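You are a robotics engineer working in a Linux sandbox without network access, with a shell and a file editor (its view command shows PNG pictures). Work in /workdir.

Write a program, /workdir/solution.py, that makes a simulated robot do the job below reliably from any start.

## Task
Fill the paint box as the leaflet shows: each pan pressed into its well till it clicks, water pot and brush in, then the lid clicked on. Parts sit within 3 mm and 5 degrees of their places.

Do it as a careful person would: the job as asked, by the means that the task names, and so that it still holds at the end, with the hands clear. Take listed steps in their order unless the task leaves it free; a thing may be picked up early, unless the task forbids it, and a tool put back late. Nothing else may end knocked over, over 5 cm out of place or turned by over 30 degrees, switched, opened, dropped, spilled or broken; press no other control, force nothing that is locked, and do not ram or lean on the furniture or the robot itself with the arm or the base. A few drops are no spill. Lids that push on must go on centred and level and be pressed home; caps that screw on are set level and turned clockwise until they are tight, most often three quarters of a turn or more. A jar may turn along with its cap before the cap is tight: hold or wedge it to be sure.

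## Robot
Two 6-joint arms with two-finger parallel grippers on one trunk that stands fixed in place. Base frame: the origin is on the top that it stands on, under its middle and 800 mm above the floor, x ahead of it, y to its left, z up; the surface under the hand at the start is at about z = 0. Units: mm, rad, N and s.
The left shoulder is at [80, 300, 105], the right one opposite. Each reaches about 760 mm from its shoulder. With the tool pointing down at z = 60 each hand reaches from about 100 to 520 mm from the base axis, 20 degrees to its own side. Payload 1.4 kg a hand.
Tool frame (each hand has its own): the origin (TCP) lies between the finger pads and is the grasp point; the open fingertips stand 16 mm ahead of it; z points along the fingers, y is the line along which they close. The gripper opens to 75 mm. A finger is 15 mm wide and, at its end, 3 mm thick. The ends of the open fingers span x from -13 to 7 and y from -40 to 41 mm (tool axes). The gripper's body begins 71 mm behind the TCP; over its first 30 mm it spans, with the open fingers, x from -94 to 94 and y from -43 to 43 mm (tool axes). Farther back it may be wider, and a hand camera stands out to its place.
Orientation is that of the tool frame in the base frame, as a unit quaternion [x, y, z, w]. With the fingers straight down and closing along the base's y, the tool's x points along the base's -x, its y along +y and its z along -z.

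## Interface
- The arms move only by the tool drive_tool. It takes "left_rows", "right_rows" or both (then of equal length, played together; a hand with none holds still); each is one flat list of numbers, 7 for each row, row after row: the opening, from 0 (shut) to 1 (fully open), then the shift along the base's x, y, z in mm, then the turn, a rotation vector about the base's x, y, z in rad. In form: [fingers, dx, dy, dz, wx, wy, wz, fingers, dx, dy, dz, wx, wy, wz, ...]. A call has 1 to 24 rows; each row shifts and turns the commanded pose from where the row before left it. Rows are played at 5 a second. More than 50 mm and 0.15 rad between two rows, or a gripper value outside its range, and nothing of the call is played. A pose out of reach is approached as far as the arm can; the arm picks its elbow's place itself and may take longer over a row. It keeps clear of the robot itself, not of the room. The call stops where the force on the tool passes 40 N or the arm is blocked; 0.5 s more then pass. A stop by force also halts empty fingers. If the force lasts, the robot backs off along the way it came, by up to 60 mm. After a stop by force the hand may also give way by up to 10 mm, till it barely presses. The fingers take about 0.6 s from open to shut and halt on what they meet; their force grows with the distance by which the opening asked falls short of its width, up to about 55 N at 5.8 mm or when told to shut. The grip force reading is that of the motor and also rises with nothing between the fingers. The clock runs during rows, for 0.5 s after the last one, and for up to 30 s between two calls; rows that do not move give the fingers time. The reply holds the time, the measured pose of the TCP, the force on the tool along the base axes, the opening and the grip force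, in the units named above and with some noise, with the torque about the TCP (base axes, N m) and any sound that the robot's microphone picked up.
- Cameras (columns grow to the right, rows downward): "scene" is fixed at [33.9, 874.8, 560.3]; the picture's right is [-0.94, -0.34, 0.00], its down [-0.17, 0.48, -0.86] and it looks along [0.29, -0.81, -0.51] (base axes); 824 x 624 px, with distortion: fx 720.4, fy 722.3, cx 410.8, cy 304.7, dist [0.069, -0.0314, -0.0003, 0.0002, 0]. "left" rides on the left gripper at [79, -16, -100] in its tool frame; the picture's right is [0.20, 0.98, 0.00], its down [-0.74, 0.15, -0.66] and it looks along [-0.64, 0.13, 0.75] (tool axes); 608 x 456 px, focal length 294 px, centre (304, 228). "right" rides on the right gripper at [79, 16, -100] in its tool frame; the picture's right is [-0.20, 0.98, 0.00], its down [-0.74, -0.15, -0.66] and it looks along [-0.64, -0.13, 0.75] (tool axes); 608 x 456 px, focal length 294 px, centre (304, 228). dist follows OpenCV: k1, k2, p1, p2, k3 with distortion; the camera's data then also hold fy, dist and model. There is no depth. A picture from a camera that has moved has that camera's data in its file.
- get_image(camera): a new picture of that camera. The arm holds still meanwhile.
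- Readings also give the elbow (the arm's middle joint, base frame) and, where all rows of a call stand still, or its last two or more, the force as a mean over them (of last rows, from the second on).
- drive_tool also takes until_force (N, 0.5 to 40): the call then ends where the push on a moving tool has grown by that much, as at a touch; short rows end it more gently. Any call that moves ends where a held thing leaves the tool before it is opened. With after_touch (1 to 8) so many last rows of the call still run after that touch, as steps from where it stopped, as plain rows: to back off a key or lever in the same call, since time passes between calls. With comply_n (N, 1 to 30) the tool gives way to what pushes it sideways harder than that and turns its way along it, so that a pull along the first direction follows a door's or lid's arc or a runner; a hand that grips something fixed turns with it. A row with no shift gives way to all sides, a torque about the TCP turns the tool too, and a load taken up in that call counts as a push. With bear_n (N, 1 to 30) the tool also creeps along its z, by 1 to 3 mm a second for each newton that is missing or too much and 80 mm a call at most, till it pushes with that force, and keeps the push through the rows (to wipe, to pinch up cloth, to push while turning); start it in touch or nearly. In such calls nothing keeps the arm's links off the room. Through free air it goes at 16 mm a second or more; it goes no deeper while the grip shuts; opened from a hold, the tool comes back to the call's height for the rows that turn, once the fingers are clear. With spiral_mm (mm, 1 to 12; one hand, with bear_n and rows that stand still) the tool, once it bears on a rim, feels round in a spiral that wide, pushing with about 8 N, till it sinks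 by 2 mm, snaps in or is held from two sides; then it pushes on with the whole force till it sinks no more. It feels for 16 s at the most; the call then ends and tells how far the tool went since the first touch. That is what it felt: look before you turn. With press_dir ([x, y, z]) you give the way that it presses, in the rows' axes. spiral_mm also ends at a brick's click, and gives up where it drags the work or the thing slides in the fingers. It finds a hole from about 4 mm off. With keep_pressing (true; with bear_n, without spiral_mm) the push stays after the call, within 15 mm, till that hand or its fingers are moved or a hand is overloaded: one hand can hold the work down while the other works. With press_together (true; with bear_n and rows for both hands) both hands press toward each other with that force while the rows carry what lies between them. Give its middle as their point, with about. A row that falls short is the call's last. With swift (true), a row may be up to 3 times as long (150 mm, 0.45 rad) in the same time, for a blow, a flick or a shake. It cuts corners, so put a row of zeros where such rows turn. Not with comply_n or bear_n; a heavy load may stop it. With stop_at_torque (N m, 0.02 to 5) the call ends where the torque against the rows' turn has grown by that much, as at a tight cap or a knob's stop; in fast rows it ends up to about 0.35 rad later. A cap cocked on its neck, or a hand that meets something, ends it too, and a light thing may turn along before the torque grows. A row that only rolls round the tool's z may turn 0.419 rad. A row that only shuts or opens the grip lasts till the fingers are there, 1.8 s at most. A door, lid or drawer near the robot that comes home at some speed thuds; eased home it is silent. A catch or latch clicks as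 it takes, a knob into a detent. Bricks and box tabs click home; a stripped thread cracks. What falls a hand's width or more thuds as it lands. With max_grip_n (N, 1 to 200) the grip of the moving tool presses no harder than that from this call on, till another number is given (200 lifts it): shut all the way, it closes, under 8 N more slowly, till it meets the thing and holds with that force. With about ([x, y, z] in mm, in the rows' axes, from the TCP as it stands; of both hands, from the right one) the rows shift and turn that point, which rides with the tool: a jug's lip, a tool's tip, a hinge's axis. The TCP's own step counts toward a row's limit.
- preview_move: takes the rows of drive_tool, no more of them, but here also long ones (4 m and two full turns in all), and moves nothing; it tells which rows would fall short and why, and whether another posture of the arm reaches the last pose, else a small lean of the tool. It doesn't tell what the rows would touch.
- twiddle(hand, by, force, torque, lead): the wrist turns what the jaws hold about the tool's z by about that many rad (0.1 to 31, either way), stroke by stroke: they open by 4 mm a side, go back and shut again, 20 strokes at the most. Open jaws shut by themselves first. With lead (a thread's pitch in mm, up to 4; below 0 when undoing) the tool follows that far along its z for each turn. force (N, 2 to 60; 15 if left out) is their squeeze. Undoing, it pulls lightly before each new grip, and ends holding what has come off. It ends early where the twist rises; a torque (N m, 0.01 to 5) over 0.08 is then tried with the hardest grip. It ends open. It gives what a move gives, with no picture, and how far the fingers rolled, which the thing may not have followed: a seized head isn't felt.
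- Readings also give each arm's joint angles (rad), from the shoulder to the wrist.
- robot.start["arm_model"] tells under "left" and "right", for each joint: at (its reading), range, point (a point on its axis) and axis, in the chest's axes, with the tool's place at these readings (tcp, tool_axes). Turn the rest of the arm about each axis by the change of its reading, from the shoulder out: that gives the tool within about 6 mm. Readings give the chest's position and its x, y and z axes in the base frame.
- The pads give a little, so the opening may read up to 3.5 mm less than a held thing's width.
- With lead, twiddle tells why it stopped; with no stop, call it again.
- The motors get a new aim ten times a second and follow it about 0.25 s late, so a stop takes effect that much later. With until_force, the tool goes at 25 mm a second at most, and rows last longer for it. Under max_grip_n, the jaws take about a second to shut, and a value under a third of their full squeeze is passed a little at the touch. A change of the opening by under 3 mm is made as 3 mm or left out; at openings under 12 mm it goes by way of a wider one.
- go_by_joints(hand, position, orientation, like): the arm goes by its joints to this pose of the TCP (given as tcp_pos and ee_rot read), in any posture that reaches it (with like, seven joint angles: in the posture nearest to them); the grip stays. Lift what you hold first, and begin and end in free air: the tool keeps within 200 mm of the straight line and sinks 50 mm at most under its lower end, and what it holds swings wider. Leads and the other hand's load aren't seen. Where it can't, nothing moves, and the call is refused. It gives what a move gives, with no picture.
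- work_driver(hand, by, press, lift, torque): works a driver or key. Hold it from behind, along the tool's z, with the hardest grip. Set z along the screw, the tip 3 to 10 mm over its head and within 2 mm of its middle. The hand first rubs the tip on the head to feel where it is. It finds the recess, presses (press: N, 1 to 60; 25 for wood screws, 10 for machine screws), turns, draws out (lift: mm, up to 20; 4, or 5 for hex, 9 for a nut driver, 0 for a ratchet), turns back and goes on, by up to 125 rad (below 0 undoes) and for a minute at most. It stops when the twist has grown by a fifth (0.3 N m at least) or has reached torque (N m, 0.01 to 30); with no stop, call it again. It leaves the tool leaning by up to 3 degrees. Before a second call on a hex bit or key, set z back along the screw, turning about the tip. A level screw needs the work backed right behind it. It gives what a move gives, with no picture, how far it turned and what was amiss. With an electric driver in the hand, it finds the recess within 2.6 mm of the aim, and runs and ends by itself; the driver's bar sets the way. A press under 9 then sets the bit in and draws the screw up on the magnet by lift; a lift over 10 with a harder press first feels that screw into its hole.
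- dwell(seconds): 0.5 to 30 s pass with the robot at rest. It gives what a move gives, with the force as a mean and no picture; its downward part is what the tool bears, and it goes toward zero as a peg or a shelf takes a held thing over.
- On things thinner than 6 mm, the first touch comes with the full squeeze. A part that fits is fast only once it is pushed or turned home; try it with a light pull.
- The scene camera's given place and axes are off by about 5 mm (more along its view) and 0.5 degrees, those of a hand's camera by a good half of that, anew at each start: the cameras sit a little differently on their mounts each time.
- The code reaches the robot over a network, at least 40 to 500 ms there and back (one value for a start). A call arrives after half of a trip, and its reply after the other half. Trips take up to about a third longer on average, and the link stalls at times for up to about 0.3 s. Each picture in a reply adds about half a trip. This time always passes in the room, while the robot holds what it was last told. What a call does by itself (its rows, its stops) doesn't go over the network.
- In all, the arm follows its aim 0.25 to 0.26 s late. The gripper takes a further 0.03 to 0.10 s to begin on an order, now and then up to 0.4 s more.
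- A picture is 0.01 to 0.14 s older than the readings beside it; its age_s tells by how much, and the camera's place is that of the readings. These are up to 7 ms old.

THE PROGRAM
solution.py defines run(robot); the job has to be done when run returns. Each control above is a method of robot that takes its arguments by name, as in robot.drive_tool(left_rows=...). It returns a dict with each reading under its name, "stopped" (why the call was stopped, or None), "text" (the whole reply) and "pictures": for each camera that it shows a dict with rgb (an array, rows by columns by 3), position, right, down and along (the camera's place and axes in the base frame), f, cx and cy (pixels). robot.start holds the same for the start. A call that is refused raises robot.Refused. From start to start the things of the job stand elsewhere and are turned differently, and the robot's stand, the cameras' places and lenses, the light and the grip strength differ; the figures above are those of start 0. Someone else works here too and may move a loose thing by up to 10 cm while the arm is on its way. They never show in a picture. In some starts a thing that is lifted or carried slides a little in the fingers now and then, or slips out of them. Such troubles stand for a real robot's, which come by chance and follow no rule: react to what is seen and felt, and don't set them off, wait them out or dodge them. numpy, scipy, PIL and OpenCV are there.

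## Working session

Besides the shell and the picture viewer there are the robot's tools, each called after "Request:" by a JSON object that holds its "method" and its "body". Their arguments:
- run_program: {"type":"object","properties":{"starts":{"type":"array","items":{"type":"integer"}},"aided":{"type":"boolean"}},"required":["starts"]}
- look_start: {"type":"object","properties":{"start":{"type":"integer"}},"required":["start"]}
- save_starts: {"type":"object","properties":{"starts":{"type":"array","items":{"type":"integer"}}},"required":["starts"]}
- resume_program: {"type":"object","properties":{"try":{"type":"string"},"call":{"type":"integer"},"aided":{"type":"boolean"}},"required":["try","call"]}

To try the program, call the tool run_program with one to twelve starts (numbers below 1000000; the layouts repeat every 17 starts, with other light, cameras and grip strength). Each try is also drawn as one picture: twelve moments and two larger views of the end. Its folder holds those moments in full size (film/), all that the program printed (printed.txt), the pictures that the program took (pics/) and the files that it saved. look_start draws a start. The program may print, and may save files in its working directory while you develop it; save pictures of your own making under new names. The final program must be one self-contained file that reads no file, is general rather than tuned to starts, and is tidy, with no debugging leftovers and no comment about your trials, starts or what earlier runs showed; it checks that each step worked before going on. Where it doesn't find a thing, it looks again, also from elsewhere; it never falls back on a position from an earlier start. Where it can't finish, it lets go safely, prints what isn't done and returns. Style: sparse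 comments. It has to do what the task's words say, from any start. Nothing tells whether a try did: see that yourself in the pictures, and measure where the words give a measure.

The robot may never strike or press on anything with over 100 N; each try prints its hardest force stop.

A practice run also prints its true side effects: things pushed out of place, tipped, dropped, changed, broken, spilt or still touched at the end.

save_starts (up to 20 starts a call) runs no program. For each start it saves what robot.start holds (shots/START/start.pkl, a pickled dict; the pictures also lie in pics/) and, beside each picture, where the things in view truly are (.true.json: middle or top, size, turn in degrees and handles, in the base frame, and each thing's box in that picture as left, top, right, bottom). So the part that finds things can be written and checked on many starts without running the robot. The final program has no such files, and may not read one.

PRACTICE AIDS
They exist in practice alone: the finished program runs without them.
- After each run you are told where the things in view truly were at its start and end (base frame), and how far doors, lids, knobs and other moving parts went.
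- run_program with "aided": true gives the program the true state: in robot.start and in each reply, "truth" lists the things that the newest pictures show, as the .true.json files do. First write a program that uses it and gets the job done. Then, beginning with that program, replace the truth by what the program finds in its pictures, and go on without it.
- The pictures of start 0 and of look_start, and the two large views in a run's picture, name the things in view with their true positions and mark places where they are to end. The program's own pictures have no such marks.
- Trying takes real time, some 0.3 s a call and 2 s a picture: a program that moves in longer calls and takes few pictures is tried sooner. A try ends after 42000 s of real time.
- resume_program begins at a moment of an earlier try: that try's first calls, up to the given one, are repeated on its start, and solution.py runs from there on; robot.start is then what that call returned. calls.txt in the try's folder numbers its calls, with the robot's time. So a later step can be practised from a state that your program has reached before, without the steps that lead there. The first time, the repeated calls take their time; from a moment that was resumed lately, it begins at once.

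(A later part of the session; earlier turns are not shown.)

```bash
cd /workdir; cat src/c_view.py src/d_box.py
```

```text
# hue and its spread, least saturation, range of brightness
PAINTS = {"yellow": (58, 11, 0.33, 0.1, 2), "orange": (21, 10.5, 0.38, 0.22, 2), "red": (0, 11, 0.42, 0.08, 2),
          "pink": (-30, 19, 0.12, 0.2, 2), "purple": (268, 21, 0.28, 0.06, 2), "blue": (229, 16, 0.38, 0.06, 2),
          "green": (118, 36, 0.28, 0.06, 2), "brown": (16, 11.5, 0.27, 0.05, 0.62), "teal": (178, 24, 0.33, -1, 2),
          "gold": (44, 10, 0.55, 0.2, 2), "knob": (23, 10.5, 0.36, 0.2, 2), "black": (0, 360, -1, -1, 0.2),
          "wood": (36, 14, 0.16, 0.12, 2)}


class View:
    """A picture with its camera's pose."""

    def __init__(self, picture, T, white=1.0):
        self.place(T)
        self.picture, self.maps = picture, {}
        self.rgb = cv2.GaussianBlur(np.asarray(picture["rgb"], np.float32), (0, 0), 0.7)
        self.hsv = cv2.cvtColor((self.rgb / white / 255).astype(np.float32), cv2.COLOR_RGB2HSV)
        self.hidden = np.zeros(self.rgb.shape[:2], np.uint8)
        self.f = np.array([picture["f"], picture.get("fy", picture["f"])])
        self.centre = np.array([picture["cx"], picture["cy"]])
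        self.k = np.asarray(picture["dist"])[:2] if picture.get("dist") is not None else np.zeros(2)

    def place(self, T):
        self.T, self.eye = T, T[:3, 3]

    def paint(self, name):
        """How far each pixel has this colour, from 0 to 1."""
        if name not in self.maps:
            h, s, v = cv2.split(self.hsv)
            if name == "white":
                share = ramp(-s, -0.3, -0.17) * ramp(v / cv2.blur(v, (61, 61)).clip(0.1, 0.6), 0.3, 1.3)
            else:
                hue, spread, saturation, dark, bright = PAINTS[name]
                share = (ramp(-abs((h - hue + 180) % 360 - 180), -1.25 * spread, -0.75 * spread)
                         * ramp(s - saturation, -0.06, 0.06) * ramp(v - dark, -0.04, 0.04) * ramp(bright - v, -0.06, 0.06))
            self.maps[name] = share.astype(np.float32)
        return self.maps[name]

    def hide(self, X, grow=2):
        """Marks what lies behind the hull of these points."""
        X = X[(X - self.eye) @ self.T[:3, 2] > 5]
        if len(X) > 2:
            hull = cv2.convexHull(np.round(np.clip(self.project(X), -3000, 3000) * 8).astype(np.int32))
            cv2.fillConvexPoly(self.hidden, hull, 1, shift=3)
            cv2.polylines(self.hidden, [hull], True, 1, 2 * grow + 1, shift=3)

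    def shows(self, uv, border=3):
        h, w = self.hidden.shape
        u, v = np.round(uv[..., 0]).astype(int), np.round(uv[..., 1]).astype(int)
        inside = (u >= border) & (v >= border) & (u < w - border) & (v < h - border)
        return inside & (self.hidden[np.clip(v, 0, h - 1), np.clip(u, 0, w - 1)] == 0)

    def project(self, P):
        X = (np.asarray(P, float) - self.T[:3, 3]) @ self.T[:3, :3]
        xy = X[..., :2] / np.maximum(X[..., 2:], 1.0)
        r2 = np.minimum((xy ** 2).sum(-1, keepdims=True), 1.5)
        return xy * (1 + self.k[0] * r2 + self.k[1] * r2 * r2) * self.f + self.centre

    def ray(self, uv):
        xy = seen = (np.asarray(uv, float) - self.centre) / self.f
        for _ in range(5):
            r2 = (xy ** 2).sum(-1, keepdims=True)
            xy = seen / (1 + self.k[0] * r2 + self.k[1] * r2 * r2)
        return unit(np.concatenate([xy, np.ones_like(xy[..., :1])], -1) @ self.T[:3, :3].T)

    def hit(self, uv, z):
        d = self.ray(uv)
        return self.T[:3, 3] + d * ((z - self.T[2, 3]) / np.minimum(d[..., 2:], -1e-3))

    def sample(self, image, P):
        """The picture's values at a grid of points in space."""
        uv = self.project(P).astype(np.float32)
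        return cv2.remap(image, uv[..., 0], uv[..., 1], cv2.INTER_LINEAR)

    def across(self, X, tangent, outward):
        """Picture places of edge points, and the directions across the edge."""
        uv = self.project(X)
        t = unit(self.project(X + 0.3 * tangent) - uv)
        n = np.c_[-t[:, 1], t[:, 0]]
        return uv, n * np.where(((self.project(X + 0.3 * outward) - uv) * n).sum(1) < 0, -1, 1)[:, None]


def depth_in(polygon, uv):
    """How far points lie inside a convex polygon."""
    hull = cv2.convexHull(polygon.astype(np.float32))[:, 0]
    t = unit(np.roll(hull, -1, 0) - hull)
    return (t[:, 0] * (uv[:, None, 1] - hull[:, 1]) - t[:, 1] * (uv[:, None, 0] - hull[:, 0])).min(1)


def profiles(image, uv, n, steps, smear=1.2):
    """The picture along lines across an edge, averaged along the edge."""
    t = np.c_[-n[:, 1], n[:, 0]]
    along = np.arange(-smear, smear + 0.01, 1.2)
    at = uv[:, None] + n[:, None] * steps[:, None] + (t * along[:, None, None])[:, :, None]
    at = at.reshape(-1, len(steps), 2).astype(np.float32)
    values = cv2.remap(image, at[..., 0], at[..., 1], cv2.INTER_LINEAR, borderMode=cv2.BORDER_REPLICATE)
    return values.reshape(len(along), len(uv), *values.shape[1:]).mean(0)


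def crest(g, k, climb=2):
    """The place of each row's peak next to index k, to a fraction of a step."""
    i = np.arange(len(k))
    k = np.clip(k, 1, g.shape[1] - 2)
    for _ in range(climb):
        k = np.clip(k + (g[i, k + 1] > g[i, k]) * 1 - (g[i, k - 1] > g[i, k]) * 1, 1, g.shape[1] - 2)
    a, b, c = g[i, k - 1], g[i, k], g[i, k + 1]
    return k + np.clip(0.5 * (a - c) / np.minimum(a - 2 * b + c, -1e-6), -0.6, 0.6)


class Prior:
    """What is known of a pose beforehand: spreads (mm, degrees) along the given axes."""

    def __init__(self, T, shift, degrees, axes=np.eye(3)):
        self.T = T
        self.W = np.kron(np.eye(2), axes.T) / np.r_[np.zeros(3) + shift, np.radians(np.zeros(3) + degrees)][:, None]

    def cost(self, T):
        return float(((self.W @ offset(self.T, T)) ** 2).sum())


def adjust(T, view, P, found, n, weight, prior, scale):
    """Moves a pose so that its edge points P fall on the edges found. Gives pose, misses and information."""
    for _ in range(4):
        X = apply(T, P)
        uv = view.project(X)
        r = ((uv - found) * n).sum(1)
        g = np.stack([((view.project(X + 0.01 * e) - uv) * n).sum(1) * 100 for e in np.eye(3)], 1)
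        J = np.c_[g, np.cross(X - T[:3, 3], g)]
        w = weight / (1 + (r / scale) ** 2) ** 2
        H = J.T @ (J * w[:, None]) + prior.W.T @ prior.W
        T = nudged(T, -np.linalg.solve(H, J.T @ (w * r) + prior.W.T @ prior.W @ offset(prior.T, T)))
    return T, ((view.project(apply(T, P)) - found) * n).sum(1), H


# The paint box, measured from the middle of its top; its x is short and points from the groove to the wells.
BOX_TOP, BOARD_TOP = 28.0, 9.0
BOX_HALF = np.array([59.4, 102.0])
WELLS = {colour: (x, 80.1 - 38 * i)
         for x, row in ((32.6, ("yellow", "orange", "red", "pink")), (-16.4, ("purple", "blue", "green", "brown")))
         for i, colour in enumerate(row)}
WELL_HALF, WELL_DEPTH = np.array([17.0, 11.5]), 6.0
POT_WELL, POT_WELL_RADIUS = (13.6, -74.9), 18.5
GROOVE, GROOVE_HALF = (-47.4, 0.1), np.array([6.6, 76.9])


def box_edges():
    """Points on the rims of the box's top, the way onto the white top from each, and whose rim it is."""
    rows = []

    def rectangle(name, middle, half, way):
        for axis, s in itertools.product((0, 1), (1, -1)):
            reach = half[1 - axis] - 1.8
            for t in np.linspace(-reach, reach, int(reach / 1.9) + 2):
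                p, n = np.r_[middle, 0.0], np.zeros(3)
                p[axis] += s * half[axis]
                p[1 - axis] += t
                n[axis] = s * way
                rows.append((p, n, name))

    for colour, middle in WELLS.items():
        rectangle(colour + " pan", middle, WELL_HALF, 1)
    rectangle("brush", GROOVE, GROOVE_HALF, 1)
    rectangle("rim", (0, 0), BOX_HALF, -1)
    rows += [(np.r_[POT_WELL, 0] + POT_WELL_RADIUS * n, n, "water pot") for n in ring(1, 0, 28)]
    return tuple(np.array(column) for column in zip(*rows))


BOX_P, BOX_N, BOX_OWNER = box_edges()


def plan_grid(half_x, half_y, cell):
    return np.stack(np.meshgrid(np.arange(-half_x, half_x + 0.01, cell), np.arange(-half_y, half_y + 0.01, cell),
                                [0.0], indexing="ij"), -1)[:, :, 0]


def box_drawing(degrees, scale, half, cell):
    """How bright the box looks from above, turned and scaled."""
    P = apply(turn(EZ, -degrees), plan_grid(*half, cell))[..., :2] / scale
    image = np.where((abs(P) < BOX_HALF).all(-1), 1.0, 0.35)
    for middle in WELLS.values():
        image[(abs(P - middle) < WELL_HALF).all(-1)] = 0.72
    image[(abs(P - GROOVE) < GROOVE_HALF).all(-1) | (norm(P - POT_WELL) < POT_WELL_RADIUS)] = 0.75
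    return image.astype(np.float32)


def detail(image, valid, width):
    valid = valid.astype(np.float32)
    mean = cv2.GaussianBlur(image * valid, (0, 0), width) / np.maximum(cv2.GaussianBlur(valid, (0, 0), width), 1e-3)
    return (image - mean) * valid


def match_box(view, T, spread, angles, scales=(1.0,), cell=1.5):
    """The level box pose within so many mm of T that agrees best with the picture."""
    half = (78, 120) if max(np.abs(angles)) < 15 else (135, 135)
    seen = view.sample(view.rgb.min(2), apply(T, plan_grid(half[0] + spread, half[1] + spread, cell)))
    seen = detail(seen, seen > 40, 9 / cell)
    best = (-np.inf,)
    for a, s in itertools.product(angles, scales):
        drawing = box_drawing(a, s, half, cell)
        _, value, _, at = cv2.minMaxLoc(cv2.matchTemplate(seen, detail(drawing, drawing > 0, 9 / cell), cv2.TM_CCORR))
        best = max(best, (value / s, a, s, at))
    _, a, s, at = best
    found = T @ flat((at[1] * cell - spread, at[0] * cell - spread, 0), a)
    return pose(view.eye + (found[:3, 3] - view.eye) / s, found[:3, :3])


def box_features(view, T, filled):
    """The edges that the picture should have against the box's white top: points, tangents and ways onto the white."""
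    eye = apply(inv(T), view.eye)
    shown = ~np.isin(BOX_OWNER, [thing.name for thing in filled])
    P, m, rim = BOX_P[shown], BOX_N[shown], BOX_OWNER[shown] == "rim"
    slant = ((eye - P) * m).sum(1) / eye[2]
    P[rim & (slant < 0.45)] -= 3 * m[rim & (slant < 0.45)] + 6 * EZ  # there the ledge for the lid shows beyond the top
    P[rim & (slant < -0.03), 2] = BOARD_TOP - BOX_TOP
    rows = [(P, np.cross(m, EZ), m)]
    for thing in filled:
        if thing.name.endswith("pan"):
            P, t, m = thing.parts[0].outline(view, T @ thing.seat, 7)
            rows.append((apply(thing.seat, P[P[:, 2] > 6]), *(v[P[:, 2] > 6] @ thing.seat[:3, :3].T for v in (t, m))))
    P, t, m = (np.concatenate(column) for column in zip(*rows))
    uv, free = view.project(apply(T, P)), np.ones(len(P), bool)
    for thing in filled:
        own = (P[:, 2] > 0) & (norm(P - thing.seat[:3, 3]) < 22)
        for part in thing.parts:
            free &= own | (depth_in(view.project(apply(T @ thing.seat, part.hull)), uv) < -3)
    free &= view.shows(uv, 4)
    return P[free], t[free], m[free]


def fit_box(view, T, filled=(), reaches=(7, 5, 3, 2, 2)):
    """Fits the box's edges. Gives the pose, the number and share of edge points that fit, and the information."""
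    grey = view.rgb.min(2)
    prior = Prior(T, 15, 4)
    for reach in reaches:
        P, t, m = box_features(view, T, filled)
        if len(P) < 30:
            return T, 0, 0.0, None
        uv, n = view.across(apply(T, P), t @ T[:3, :3].T, m @ T[:3, :3].T)
        steps = np.arange(-reach - 2, reach + 2.01, 0.5)
        p = profiles(grey, uv, n, steps)
        white = np.percentile(p.max(1), 60)
        slope = p[:, 3:-1] - p[:, 1:-3]
        score = ((np.minimum(slope, 0.12 * white) + 0.1 * slope) * (p[:, 4:] > np.where(P[:, 2:] < -9, 0.25, 0.7) * white)
                 * np.exp(-0.6 * (steps[2:-2] / reach) ** 2))
        found = uv + n * (steps[2] + 0.5 * crest(slope, score.argmax(1)))[:, None]
        ok = score.max(1) > 0.02 * white
        T, r, H = adjust(T, view, P, found, n, ok * np.where(P[:, 2] == 0, 2.0, 1.0), prior, max(0.25 * reach, 0.7))
    good = int((ok & (abs(r) < np.where(P[:, 2] == 0, 0.9, 1.4))).sum())
    return T, good, good / len(P), H


def search_box(view, filled=()):
    """Looks for the box anywhere in a picture. Gives the number of edge points that fit, and the pose."""
    middle = pose(view.hit(view.centre * (1, 0.7), BOX_TOP))
    rough = match_box(view, middle, 150, range(0, 360, 6), cell=3)
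    found = [fit_box(view, match_box(view, rough @ turn(EZ, a), 15, range(-4, 5, 4), (0.93, 1, 1.07)), filled) for a in (0, 180)]
    return max(((edges * (share > 0.6), T) for T, edges, share, _ in found), key=lambda pair: pair[0])


def box_white(views, box):
    """The colour cast of a camera, from the box's white top."""
    P = apply(box, plan_grid(56, 98, 2))
    colours = np.vstack([view.sample(view.rgb, P)[view.shows(view.project(P))] for view in views])
    colours = colours[(colours.min(1) > 110) & (colours.max(1) < 245)]
    return np.median(colours / colours.mean(1, keepdims=True), 0) if len(colours) > 50 else np.ones(3)


TIP = np.array([8.0, 38.5, 13.0])  # where the silhouette of an open finger peaks, in the tool's frame


def mount_from_tips(arm, views):
    """The camera's true place on the tool, from views with open fingers: only they are dark in all of them."""
    brightest = np.max([view.rgb.max(2) for view in views], 0)
    camera = View(views[0].picture, arm.read_mount)
    tips = TIP * [[1, -1, 1], [1, 1, 1]]
    peaks = []
    for u, v in np.round(camera.project(tips)).astype(int):
        patch = cv2.resize(brightest[v - 22:v + 36, u - 26:u + 27], None, fx=4, fy=4)
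        dark, light = np.percentile(patch[150:], 10), np.percentile(patch[:100], 40)
        labels = cv2.connectedComponents((patch < (dark + light) / 2).astype(np.uint8))[1]
        if light < dark + 50 or not labels[-1].any():
            return None
        rows, columns = np.nonzero(labels == np.bincount(labels[-1][labels[-1] > 0]).argmax())
        peaks.append([u - 26.4 + columns[rows < rows.min() + 6].mean() / 4, v - 22.5 + rows.min() / 4])
    d = camera.ray(np.array(peaks))
    t = np.linalg.lstsq(np.c_[d[0], -d[1]], tips[0] - tips[1], rcond=None)[0]
    error = camera.eye + t @ d / 2 - tips.mean(0)
    if norm(t[0] * d[0] - t[1] * d[1] - tips[0] + tips[1]) > 1.3 or norm(error) > 14:
        return None
    return pose(-error) @ arm.read_mount


class Calibration:
    """Kalman filter for both arms' joint offsets and the box's place, fed with sightings of the box."""

    def __init__(self, arms, box):
        self.arms, self.box = arms, box
        self.P = np.diag(np.r_[np.tile([0.025, 0.025, 0.025, 0.035, 0.025, 0.025], 2), 12, 12, 0.03] ** 2)

    def loosen(self):
        """The box has been touched and may have slid."""
        self.P[12:, 12:] += np.diag([2.0, 2.0, 0.015]) ** 2

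    def add(self, view, seen, information):
        """Takes in a sighting; gives the best estimate of the box's pose in the terms of this arm, as it stands."""
        arm = view.arm
        relative = inv(view.T) @ seen
        T, J = arm.jacobian(view.q + arm.bias)
        seen = T @ arm.mount @ relative
        J[:3] += np.cross(J[3:].T, seen[:3, 3] - T[:3, 3]).T
        first = 6 * self.arms.index(arm)
        H = np.zeros((6, 15))
        H[:, first:first + 6], H[[0, 1, 5], [12, 13, 14]] = J, -1
        blur = 6 * np.linalg.inv(information)
        noise = blur + 0.005 ** 2 * J @ J.T + np.diag([0.3] * 3 + [1e-5] * 3)
        miss = offset(seen, self.box)
        if miss @ np.linalg.solve(H @ self.P @ H.T + noise, miss) > 30:
            self.P[12:, 12:] += np.diag([30.0, 30.0, 0.2]) ** 2
        trust = np.linalg.inv(H @ self.P @ H.T + noise)
        relative = inv(T @ arm.mount) @ nudged(seen, blur @ trust @ miss)
        K = self.P @ H.T @ trust
        change = K @ miss
        self.P = (np.eye(15) - K @ H) @ self.P
        for i, each in enumerate(self.arms):
            each.bias = each.bias + change[6 * i:6 * i + 6]
        self.box = nudged(self.box, np.r_[change[12:14], 0, 0, 0, change[14]])
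        view.place(arm.fk(view.q + arm.bias) @ arm.mount)
        return view.T @ relative
```

```bash
cd /workdir; cat src/e_things.py
```

```text
class Part:
    """A convex piece of a thing: the hull of some points, grown by a radius."""

    def __init__(self, paint, points, radius=0.0):
        self.paint, self.points, self.radius = paint, np.asarray(points, float), radius
        self.low, self.high = self.points.min(0) - radius, self.points.max(0) + radius
        self.middle = self.points.mean(0)
        self.hull = self.points + np.sign(self.points - self.middle) * 0.8 * radius

    def outline(self, view, T, spacing=3.0):
        """Points, tangents and normals round the silhouette, in the thing's frame."""
        uv = view.project(apply(T, self.points))
        hull = cv2.convexHull(uv.astype(np.float32), returnPoints=False)[:, 0]
        a, b = self.points[hull], self.points[np.roll(hull, -1)]
        m = unit(np.cross(b - a, a - apply(inv(T), view.eye)))
        m *= np.sign(((a - self.middle) * m).sum(1))[:, None]
        length = norm(uv[np.roll(hull, -1)] - uv[hull])
        ends = np.cumsum(length)
        count = int(np.clip(ends[-1] / spacing, 16, 200))
        s = (np.arange(count) + 0.5) * ends[-1] / count
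        k = np.minimum(np.searchsorted(ends, s), len(ends) - 1)
        f = 1 - (ends[k] - s) / np.maximum(length[k], 1e-6)
        return a[k] + (b - a)[k] * f[:, None] + self.radius * m[k], unit(b - a)[k], m[k]


def lathe(*rings):
    return np.vstack([ring(radius, z, 20) for radius, z in rings])


def leanings(degrees, count):
    return [turn((np.cos(a), np.sin(a), 0), degrees) for a in np.arange(count) * 2 * np.pi / count]


def grasps(frames, pitches, tip):
    """Tool poses that close along each frame's y, pitched about it, with the fingers reaching down to tip."""
    return products(frames, [pose((0, 0, tip + 7.5 * abs(np.sin(np.radians(a))))) @ turn(EY, a) @ DOWN @ pose((2, 0, -15))
                             for a in pitches])


Sighting = collections.namedtuple("Sighting", "T mark edges eye")  # the mark runs from 0 to 1


class Thing:
    """Something to be put into the box: how it looks and how it is handled. In its place its z points up."""

    parts, creases, stack = (), None, 2  # the first part is searched for; they are stacked along that axis
    glossy = False  # whether its sides mirror their surroundings
    tone, sway, slight = (0, 2), 12, 11  # its brightness; how far a guess may be off; a tilt that counts as none
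    height = 5.0  # of the first part over the board, as a first guess
    aim, distance = np.zeros(3), 55.0  # what to point at for a close look, and from how far
    spins = turns(EZ, (0, 180))  # turns that leave it the same
    rests = [np.eye(4)]  # ways to lie it down
    lift, squeeze, clicks = 30.0, 55, True
    gives = (0, -8, 8, -18, 18)  # degrees by which it may have turned between the fingers
    faint = -np.inf  # in the fingers, what lies lower than this is hard to make out
    # The way in: the leading corner's shift outward, its height over its place, the share of the tilt,
    # the force outward and the force down, and the rows that it takes to get there.
    depth = WELL_DEPTH
    steps = ((-4, 7.5, 1, 0, 0, 0), (-4, 1.5, 1, 0, 1.5, 5), (-3, 1.5, 1, 2.5, 0, 2), (0.5, 1.5, 1, 2.5, 0, 8),
             (0.5, 1, 1, 2.5, 2.5, 2), (0.5, 0, 0, 2.5, 3, 12), (0, 0, 0, 0, 4, 3), (0, 0, 0, 0, 0, 2))
    stir = 32.0  # degrees by which the outward force swings, so that friction on one wall cannot hold the corner
    play = (3, 5)  # how freely it is fitted when its place in the box is checked
    allowed = (2.5, 2.5, 3.5, 5)  # how far off its place it may then seem: along its axes, and turned

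    def __init__(self, name, seat, seats=None):
        self.name, self.seat = name, seat
        self.seats = seat @ (self.spins if seats is None else seats)
        self.hull = np.vstack([part.hull for part in self.parts])
        self.leads, self.seated, self.clicked = [], False, False
        self.failures = np.zeros((2, 1)) + self.dislikes()

    def dislikes(self):
        """Costs of the grasps that give a poor view of the thing in the fingers."""
        return np.zeros(len(self.grasps))

    def like(self, T, other):
        """Of the poses that look the same as T, the one nearest to another."""
        options = T @ self.spins
        return options[(options[:, :3, :3] * other[:3, :3]).sum((1, 2)).argmax()]

    def shell(self):
        return self.hull

    def bottom(self, T):
        return apply(T, self.shell())[:, 2].min()

    def room(self, X):
        return box_distance(X, self.half)

    def width(self, g):
        return np.ptp(self.hull @ self.grasps[g, :3, 1])

    def ordered(self, view, T):
        eye = apply(inv(T), view.eye)
        return sorted(self.parts, key=lambda part: np.maximum(part.low - eye, eye - part.high)[self.stack])

    def edges(self, view, T):
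        """The edges in view, as (the paint inside them, points, tangents, normals)."""
        found, covers = [], []
        for part in self.ordered(view, T):
            P, t, m = part.outline(view, T)
            uv = view.project(apply(T, P))
            keep = np.all([depth_in(cover, uv) < -0.7 for cover in covers] + [np.ones(len(P), bool)], 0)
            found.append((None if self.glossy or part.paint == "white" else part.paint, P[keep], t[keep], m[keep]))
            covers.append(uv)
        if self.faces(view, T):
            P, t, m = self.creases.outline(view, T)
            keep = depth_in(covers[0], view.project(apply(T, P))) > 2.2
            found.append((self.creases.paint, P[keep], t[keep], m[keep]))
        return [edges for edges in found if len(edges[1])]

    def faces(self, view, T):
        return self.creases is not None and apply(inv(T), view.eye)[2] > self.creases.high[2] + 25

    def cover(self, view, T):
        """How the picture's colours agree with a pose: sum, count, and the pixels of the first part."""
        parts = self.ordered(view, T)[::-1]
        hulls = [view.project(apply(T, part.hull)) for part in parts]
        low = np.maximum(np.vstack(hulls).min(0), 0).astype(int)
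        high = np.minimum(np.vstack(hulls).max(0) + 2, view.hidden.shape[::-1]).astype(int)
        if (high <= low).any():
            return 0.0, 0, np.zeros((0, 2), int)
        patch = np.s_[low[1]:high[1], low[0]:high[0]]
        labels = np.zeros(view.hidden[patch].shape, np.uint8)
        for part, uv in zip(parts, hulls):
            cv2.fillConvexPoly(labels, cv2.convexHull(np.round(np.clip(uv - low, -3000, 3000) * 8).astype(np.int32)),
                               1 + self.parts.index(part), shift=3)
        labels[view.hidden[patch] > 0] = 0
        total = sum((2 * view.paint(part.paint)[patch][labels == i + 1] - 1).sum() for i, part in enumerate(self.parts))
        return float(total), int((labels > 0).sum()), np.argwhere(labels == 1)[:, ::-1] + low

    def find_edges(self, view, T, reach):
        """Edge points, where the picture has them, the way across, their weight and how clear they are."""
        steps = np.arange(-reach - 3, reach + 3.01, 0.5)
        near = np.exp(-0.5 * (steps[6:-6] / reach) ** 2)
        rows = []
        for paint, P, t, m in self.edges(view, T):
            uv, n = view.across(apply(T, P), t @ T[:3, :3].T, m @ T[:3, :3].T)
            C, i = profiles(view.rgb, uv, n, steps), np.arange(len(P))
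            strength = norm(C[:, 4:-8] - C[:, 8:-4])
            strength = strength / (strength + 25)
            if paint == "black":
                light = np.log(C.max(-1) + 20)
                strength = np.maximum(np.tanh(1.5 * (light[:, 8:-4] - light[:, 4:-8])), 0.25 * strength)
            elif paint:
                total = np.cumsum(profiles(view.paint(paint), uv, n, steps), 1)
                strength = np.maximum((2 * total[:, 6:-6] - total[:, :-12] - total[:, 12:]) / 6, 0.45 * strength)
            k = (strength * near).argmax(1)
            contrast = unit(C[i, k + 3] - C[i, k + 10])
            slope = ((C[:, :-2] - C[:, 2:]) * contrast[:, None]).sum(-1)
            found = uv + n * (steps[1] + 0.5 * crest(slope, k + 5))[:, None]
            weight = np.full(len(P), 1.0 if paint else 0.5) * view.shows(uv)
            rows.append((P, found, n, weight, ramp(strength[i, k], 0.1, 0.3)))
        return [np.concatenate(column) for column in zip(*rows)]

    def fit(self, view, T, prior, sunk=-np.inf, shaded=False):
        """Refines a pose. What lies lower than sunk in the thing's frame is not looked for; in shade, colour counts less."""
        for reach in (6, 4, 3, 2):
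            P, found, n, weight, clear = self.find_edges(view, T, reach)
            P, found, n, weight, clear = (column[P[:, 2] > sunk] for column in (P, found, n, weight, clear))
            T, r, _ = adjust(T, view, P, found, n, 1.5 * weight * clear, prior, max(0.35 * reach, 1.0))
        edges = (weight * clear * np.exp(-0.5 * (r / 0.8) ** 2)).sum()
        total, count, own = self.cover(view, T)
        if len(own) < 12:
            return Sighting(T, 0.0, 0.0, view.eye)
        value = np.percentile(view.hsv[own[:, 1], own[:, 0], 2], 70)
        colour = ramp(value - self.tone[0], -0.08, 0.04) * ramp(self.tone[1] - value, -0.08, 0.04)
        colour *= ramp(total / count + 0.5 * self.glossy, -0.4, 0.8)
        colour = 0.8 + 0.2 * colour if shaded else colour
        share = edges / max(weight.sum(), 1) * min(1, 1.8 * (weight > 0).mean())
        return Sighting(T, float(colour * share), float(edges * colour ** 0.5), view.eye)

    def blobs(self, view):
        """Middles of the near patches of the first part's colour that have about its size."""
        part, found = self.parts[0], []
        size = np.sort(np.ptp(part.hull, axis=0))
        for level in (0.5, 0.85):
            mask = ((view.paint(part.paint) > level) & (view.hidden == 0)).astype(np.uint8)
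            _, _, stats, middles = cv2.connectedComponentsWithStats(cv2.morphologyEx(mask, cv2.MORPH_OPEN, np.ones((3, 3))))
            for (_, _, w, h, area), uv in zip(stats[1:], middles[1:]):
                p = view.hit(uv, BOARD_TOP + self.height)
                scale = view.f[0] / ((p - view.eye) @ view.T[:3, 2])
                if (area > 25 and 0.35 * size[0] * size[1] < area / scale ** 2 < 3.5 * size[1] * size[2]
                        and max(w, h) / scale < 2.6 * size[2] and norm(p - view.eye) < 350 and 60 < p[0] < 620
                        and all(norm(uv - other) > 4 * scale for other in found)):
                    found.append(uv)
        return found

    def seed(self, view, T, p):
        """Centres a guess on a patch of colour. Gives how promising it is, and the guess."""
        own = self.cover(view, T)[2]
        T = pose(p - view.hit(own.mean(0), p[2])) @ T if len(own) else T
        return self.promise(view, T), T

    def promise(self, view, T):
        return self.cover(view, T)[0]

    def sight(self, view, uv, ground, tries):
        """The best pose for a patch of colour."""
        p = view.hit(uv, ground + self.height)
        seeds = [self.seed(view, pose(p) @ R @ pose(-self.parts[0].middle), p) for R in self.attitudes]
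        seeds = [T for _, T in sorted(seeds, key=lambda seed: -seed[0])]
        free = [self.fit(view, T, Prior(T, (20, 20, 6), self.sway)) for T in seeds[:tries]]
        level = [T for T in seeds if lean(T) < 1][:1] + [flat(s.T[:3, 3], heading(s.T)) for s in free if lean(s.T) < self.slight]
        level = [self.fit(view, T, Prior(T, (20, 20, 6), (0.3, 0.3, 12))) for T in level[:3]]
        return max(level + [s for s in free if lean(s.T) >= self.slight], default=Sighting(None, 0.0, 0.0, view.eye),
                   key=lambda s: s.edges * (1.1 if lean(s.T) < self.slight else 1))

    def entries(self):
        """The corners that may go in first: for each its place, the way out through it, and the tilt."""
        ways = np.array([(1, 1, 0), (1, -1, 0), (-1, 1, 0), (-1, -1, 0)], float)
        return [(self.half * (u - EZ), u, np.radians(np.cross(EZ, u * self.tilts))) for u in ways]


SIDES = [np.eye(4), turn(EY, 90), turn(EY, -90), turn(EX, 90), turn(EX, -90)]


class Pan(Thing):
    half = np.array([11, 16.5, 8])
    creases = Part(None, corners((-9.9, -15.3, 7.4), (9.9, 15.3, 7.4))[::2])
    attitudes = np.vstack([products([np.eye(4)] + leanings(26, 6), turns(EZ, range(0, 180, 20))),
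                           products(turns(EZ, range(0, 360, 20)), [turn(EY, 90), turn(EX, 90)]),
                           products(turns(EZ, range(0, 180, 30)), [turn(EY, 180)])])
    grasps, rests = grasps(turns(EZ, range(0, 360, 90)), range(-180, 180, 12), 0.5), SIDES
    tilts = np.array([11.5, 7.6, 0])

    def __init__(self, colour):
        self.parts = (Part(colour, corners((-9.05, -14.5, -1.2), (9.05, 14.5, 6.5)), 1.5),
                      Part("white", corners((-10.4, -15.85, -7.4), (10.4, 15.85, -2.5)), 0.5))
        self.tone = {"orange": (0.55, 2), "brown": (0, 0.55)}.get(colour, (0, 2))
        super().__init__(colour + " pan", flat((*WELLS[colour], 8 - self.depth), 90))

    def dislikes(self):
        return 0.4 * abs(self.grasps[:, 0, 1])


class Pot(Thing):
    half = np.array([18, 18, 13.5])
    parts = (Part("teal", lathe((17.2, -12.7), (17.2, 12.7)), 0.7),)
    creases, glossy = Part("black", ring(16, 13.2, 40)), True
    attitudes = np.array([np.eye(4)] + leanings(28, 8) + leanings(90, 16))
    height, spins = 11.0, turns(EZ, range(0, 360, 2))
    grasps, rests = grasps(turns(EZ, range(0, 360, 30)), range(-180, 180, 12), 0), SIDES
    lift, squeeze, clicks, stir = 35.0, 20, False, 0.0
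    allowed = (2.5, 2.5, 3.5, 3.2)

    def __init__(self):
        super().__init__("water pot", pose((*POT_WELL, 13.5 - self.depth)), self.spins[::15])

    def room(self, X):
        return box_distance(np.stack([norm(X[..., :2]), X[..., 2]], -1), self.half[1:])

    def width(self, g):
        return 36.0

    def seed(self, view, T, p):
        """Its mouth is dark within a bright rim."""
        _, T = super().seed(view, T, p)
        total, count, _ = self.cover(view, T)
        if not self.faces(view, T):
            return total / max(count, 1), T
        shifts = plan_grid(14, 14, 1).reshape(-1, 1, 3)
        inside, rim = (view.sample(view.hsv, apply(T, ring(radius, 13.3)) + shifts)[..., 2] + 0.05 for radius in (14.6, 17))
        score = np.minimum(np.log(rim / inside), 0.6).mean(1)
        return 3 * score.max(), pose(shifts[score.argmax(), 0]) @ T

    def entries(self):
        return [(self.half * (u - EZ), u, np.radians(16 * np.cross(EZ, u))) for u in ring(1, 0, 8)]


def along_y(*rings):
    return apply(turn(EX, -90), lathe(*rings))


class Brush(Thing):
    half, stack = np.array([6, 75, 6]), 1
    parts = (Part("gold", along_y((5.8, -45), (5.8, -25))), Part("black", along_y((5.8, -25), (5.8, 60), (3.6, 75))),
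             Part("brown", along_y((0.5, -75), (3.7, -66), (5.7, -55), (5.5, -45))))
    attitudes = turns(EZ, range(0, 360, 4))
    height, distance, sway, slight, spins = 12.0, 75.0, 3, 12, turns(EY, range(0, 360, 2))
    grasps = pose((0, 7, 0)) @ grasps(products(turns(EY, range(-30, 31, 10)), turns(EZ, (90, -90))), (-16, -8, 0, 8, 16), -4.5)
    squeeze, clicks = 25, False
    tilts, steps = np.zeros(3), ((0, 7, 0, 0, 0, 0), (0, 4.5, 0, 0, 0, 2))
    gives, play, allowed = (0, -3, 3), ((3, 3, 0.1), (0.1, 0.1, 3)), (2.2, 2.9, 1, 3)

    def __init__(self):
        super().__init__("brush", pose((*GROOVE, 6 - self.depth)), turns(EY, range(-30, 31, 10)))

    def dislikes(self):
        return 1.5 * (self.grasps[:, 1, 0] > 0)

    def width(self, g):
        return 12.0

    def find_edges(self, view, T, reach):
        """The glossy handle's long sides tell little beside the ferrule and the ends."""
        P, found, n, weight, clear = super().find_edges(view, T, reach)
        return P, found, n, weight * np.where((P[:, 1] > -24.5) & (P[:, 1] < 74), 0.15, 1), clear

    def sight(self, view, uv, ground, tries):
        found = [Thing.sight(self, view, uv, ground + dz, 1) for dz in (0, -7, 7)[:3 if tries > 2 else 1]]
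        return max(found, key=lambda s: s.edges)


class Lid(Thing):
    """It is clear: only its knob has a colour, and its walls show as faint straight lines."""

    half = np.array([62.5, 105, 17.5])
    parts = (Part("knob", lathe((10.2, 19), (10.2, 36)), 1.5),)
    attitudes = turns(EZ, range(0, 180, 3))
    height, aim, distance, sway, slight = 45.0, 20 * EZ, 70.0, (4, 4, 6), 2.5
    grasps = grasps(turns(EZ, range(0, 360, 15)), range(-24, 25, 8), 21.5)
    lift, faint = 45.0, 17.55
    tilts, steps = np.array([3.5, 2.1, 0]), np.array(Thing.steps) * [-1, 1, 1, -1, 1, 1]
    gives, play, allowed = (0,), (3, 2), (2.5, 2.5, 3.5, 1.5)

    def __init__(self):
        super().__init__("lid", pose((0, 0, 17.5 - self.depth)))

    def shell(self):
        P = np.array(list(itertools.product(np.linspace(-1, 1, 7), np.linspace(-1, 1, 11), (-1, 1))))
        return P[abs(P[:, :2]).max(1) == 1] * self.half

    def room(self, X):
        return np.minimum(box_distance(X, self.half), box_distance(X - 27.5 * EZ, (12, 12, 10)))

    def width(self, g):
        return 24.0

    def wall_edges(self, view, T, reach):
        P, m = [], []
        for half, z in (((60.5, 103), -17.5), (self.half[:2], 17.5)):
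            for axis, s in itertools.product((0, 1), (1, -1)):
                for t in np.linspace(-1, 1, 5 + 3 * (1 - axis)) * (half[1 - axis] - 16):
                    m.append(s * np.eye(3)[axis])
                    P.append(m[-1] * half[axis] + t * np.eye(3)[1 - axis] + z * EZ)
        P, m = np.array(P), np.array(m)
        X, along = apply(T, P), np.cross(m, EZ) @ T[:3, :3].T
        uv, n = view.across(X, along, m @ T[:3, :3].T)
        steps = np.arange(-reach - 2, reach + 2.01, 0.5)
        p = np.log(profiles(view.rgb, uv, n, steps, 10.8).sum(2) + 30)
        slope = p[:, :-4] - p[:, 4:]
        inside = (P[:, 2] < 0) & (((view.project(X + 35 * T[:3, 2]) - uv) * n).sum(1) > 5)
        slope = np.where(inside[:, None], slope, abs(slope))
        strength = slope / (abs(slope) + 0.03)
        k = (strength[:, 2:-2] * np.exp(-0.5 * (steps[4:-4] / reach) ** 2)).argmax(1) + 2
        found = uv + n * (steps[2] + 0.5 * crest(slope, k))[:, None]
        shown = np.all([view.shows(view.project(X + t * along) + a * n) for t in (-9, 0, 9) for a in (-3, 3)], 0)
        return P, found, n, shown * np.where(inside, 3.0, 1.0), ramp(strength[np.arange(len(P)), k], 0.15, 0.5)

    def find_edges(self, view, T, reach):
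        knob = super().find_edges(view, T, reach)
        knob[3] = 0.5 * knob[3]
        return [np.concatenate(pair) for pair in zip(knob, self.wall_edges(view, T, 1.3 * reach))]

    def promise(self, view, T):
        _, _, _, weight, clear = self.wall_edges(view, T, 4)
        return weight @ (clear - 0.4)
```

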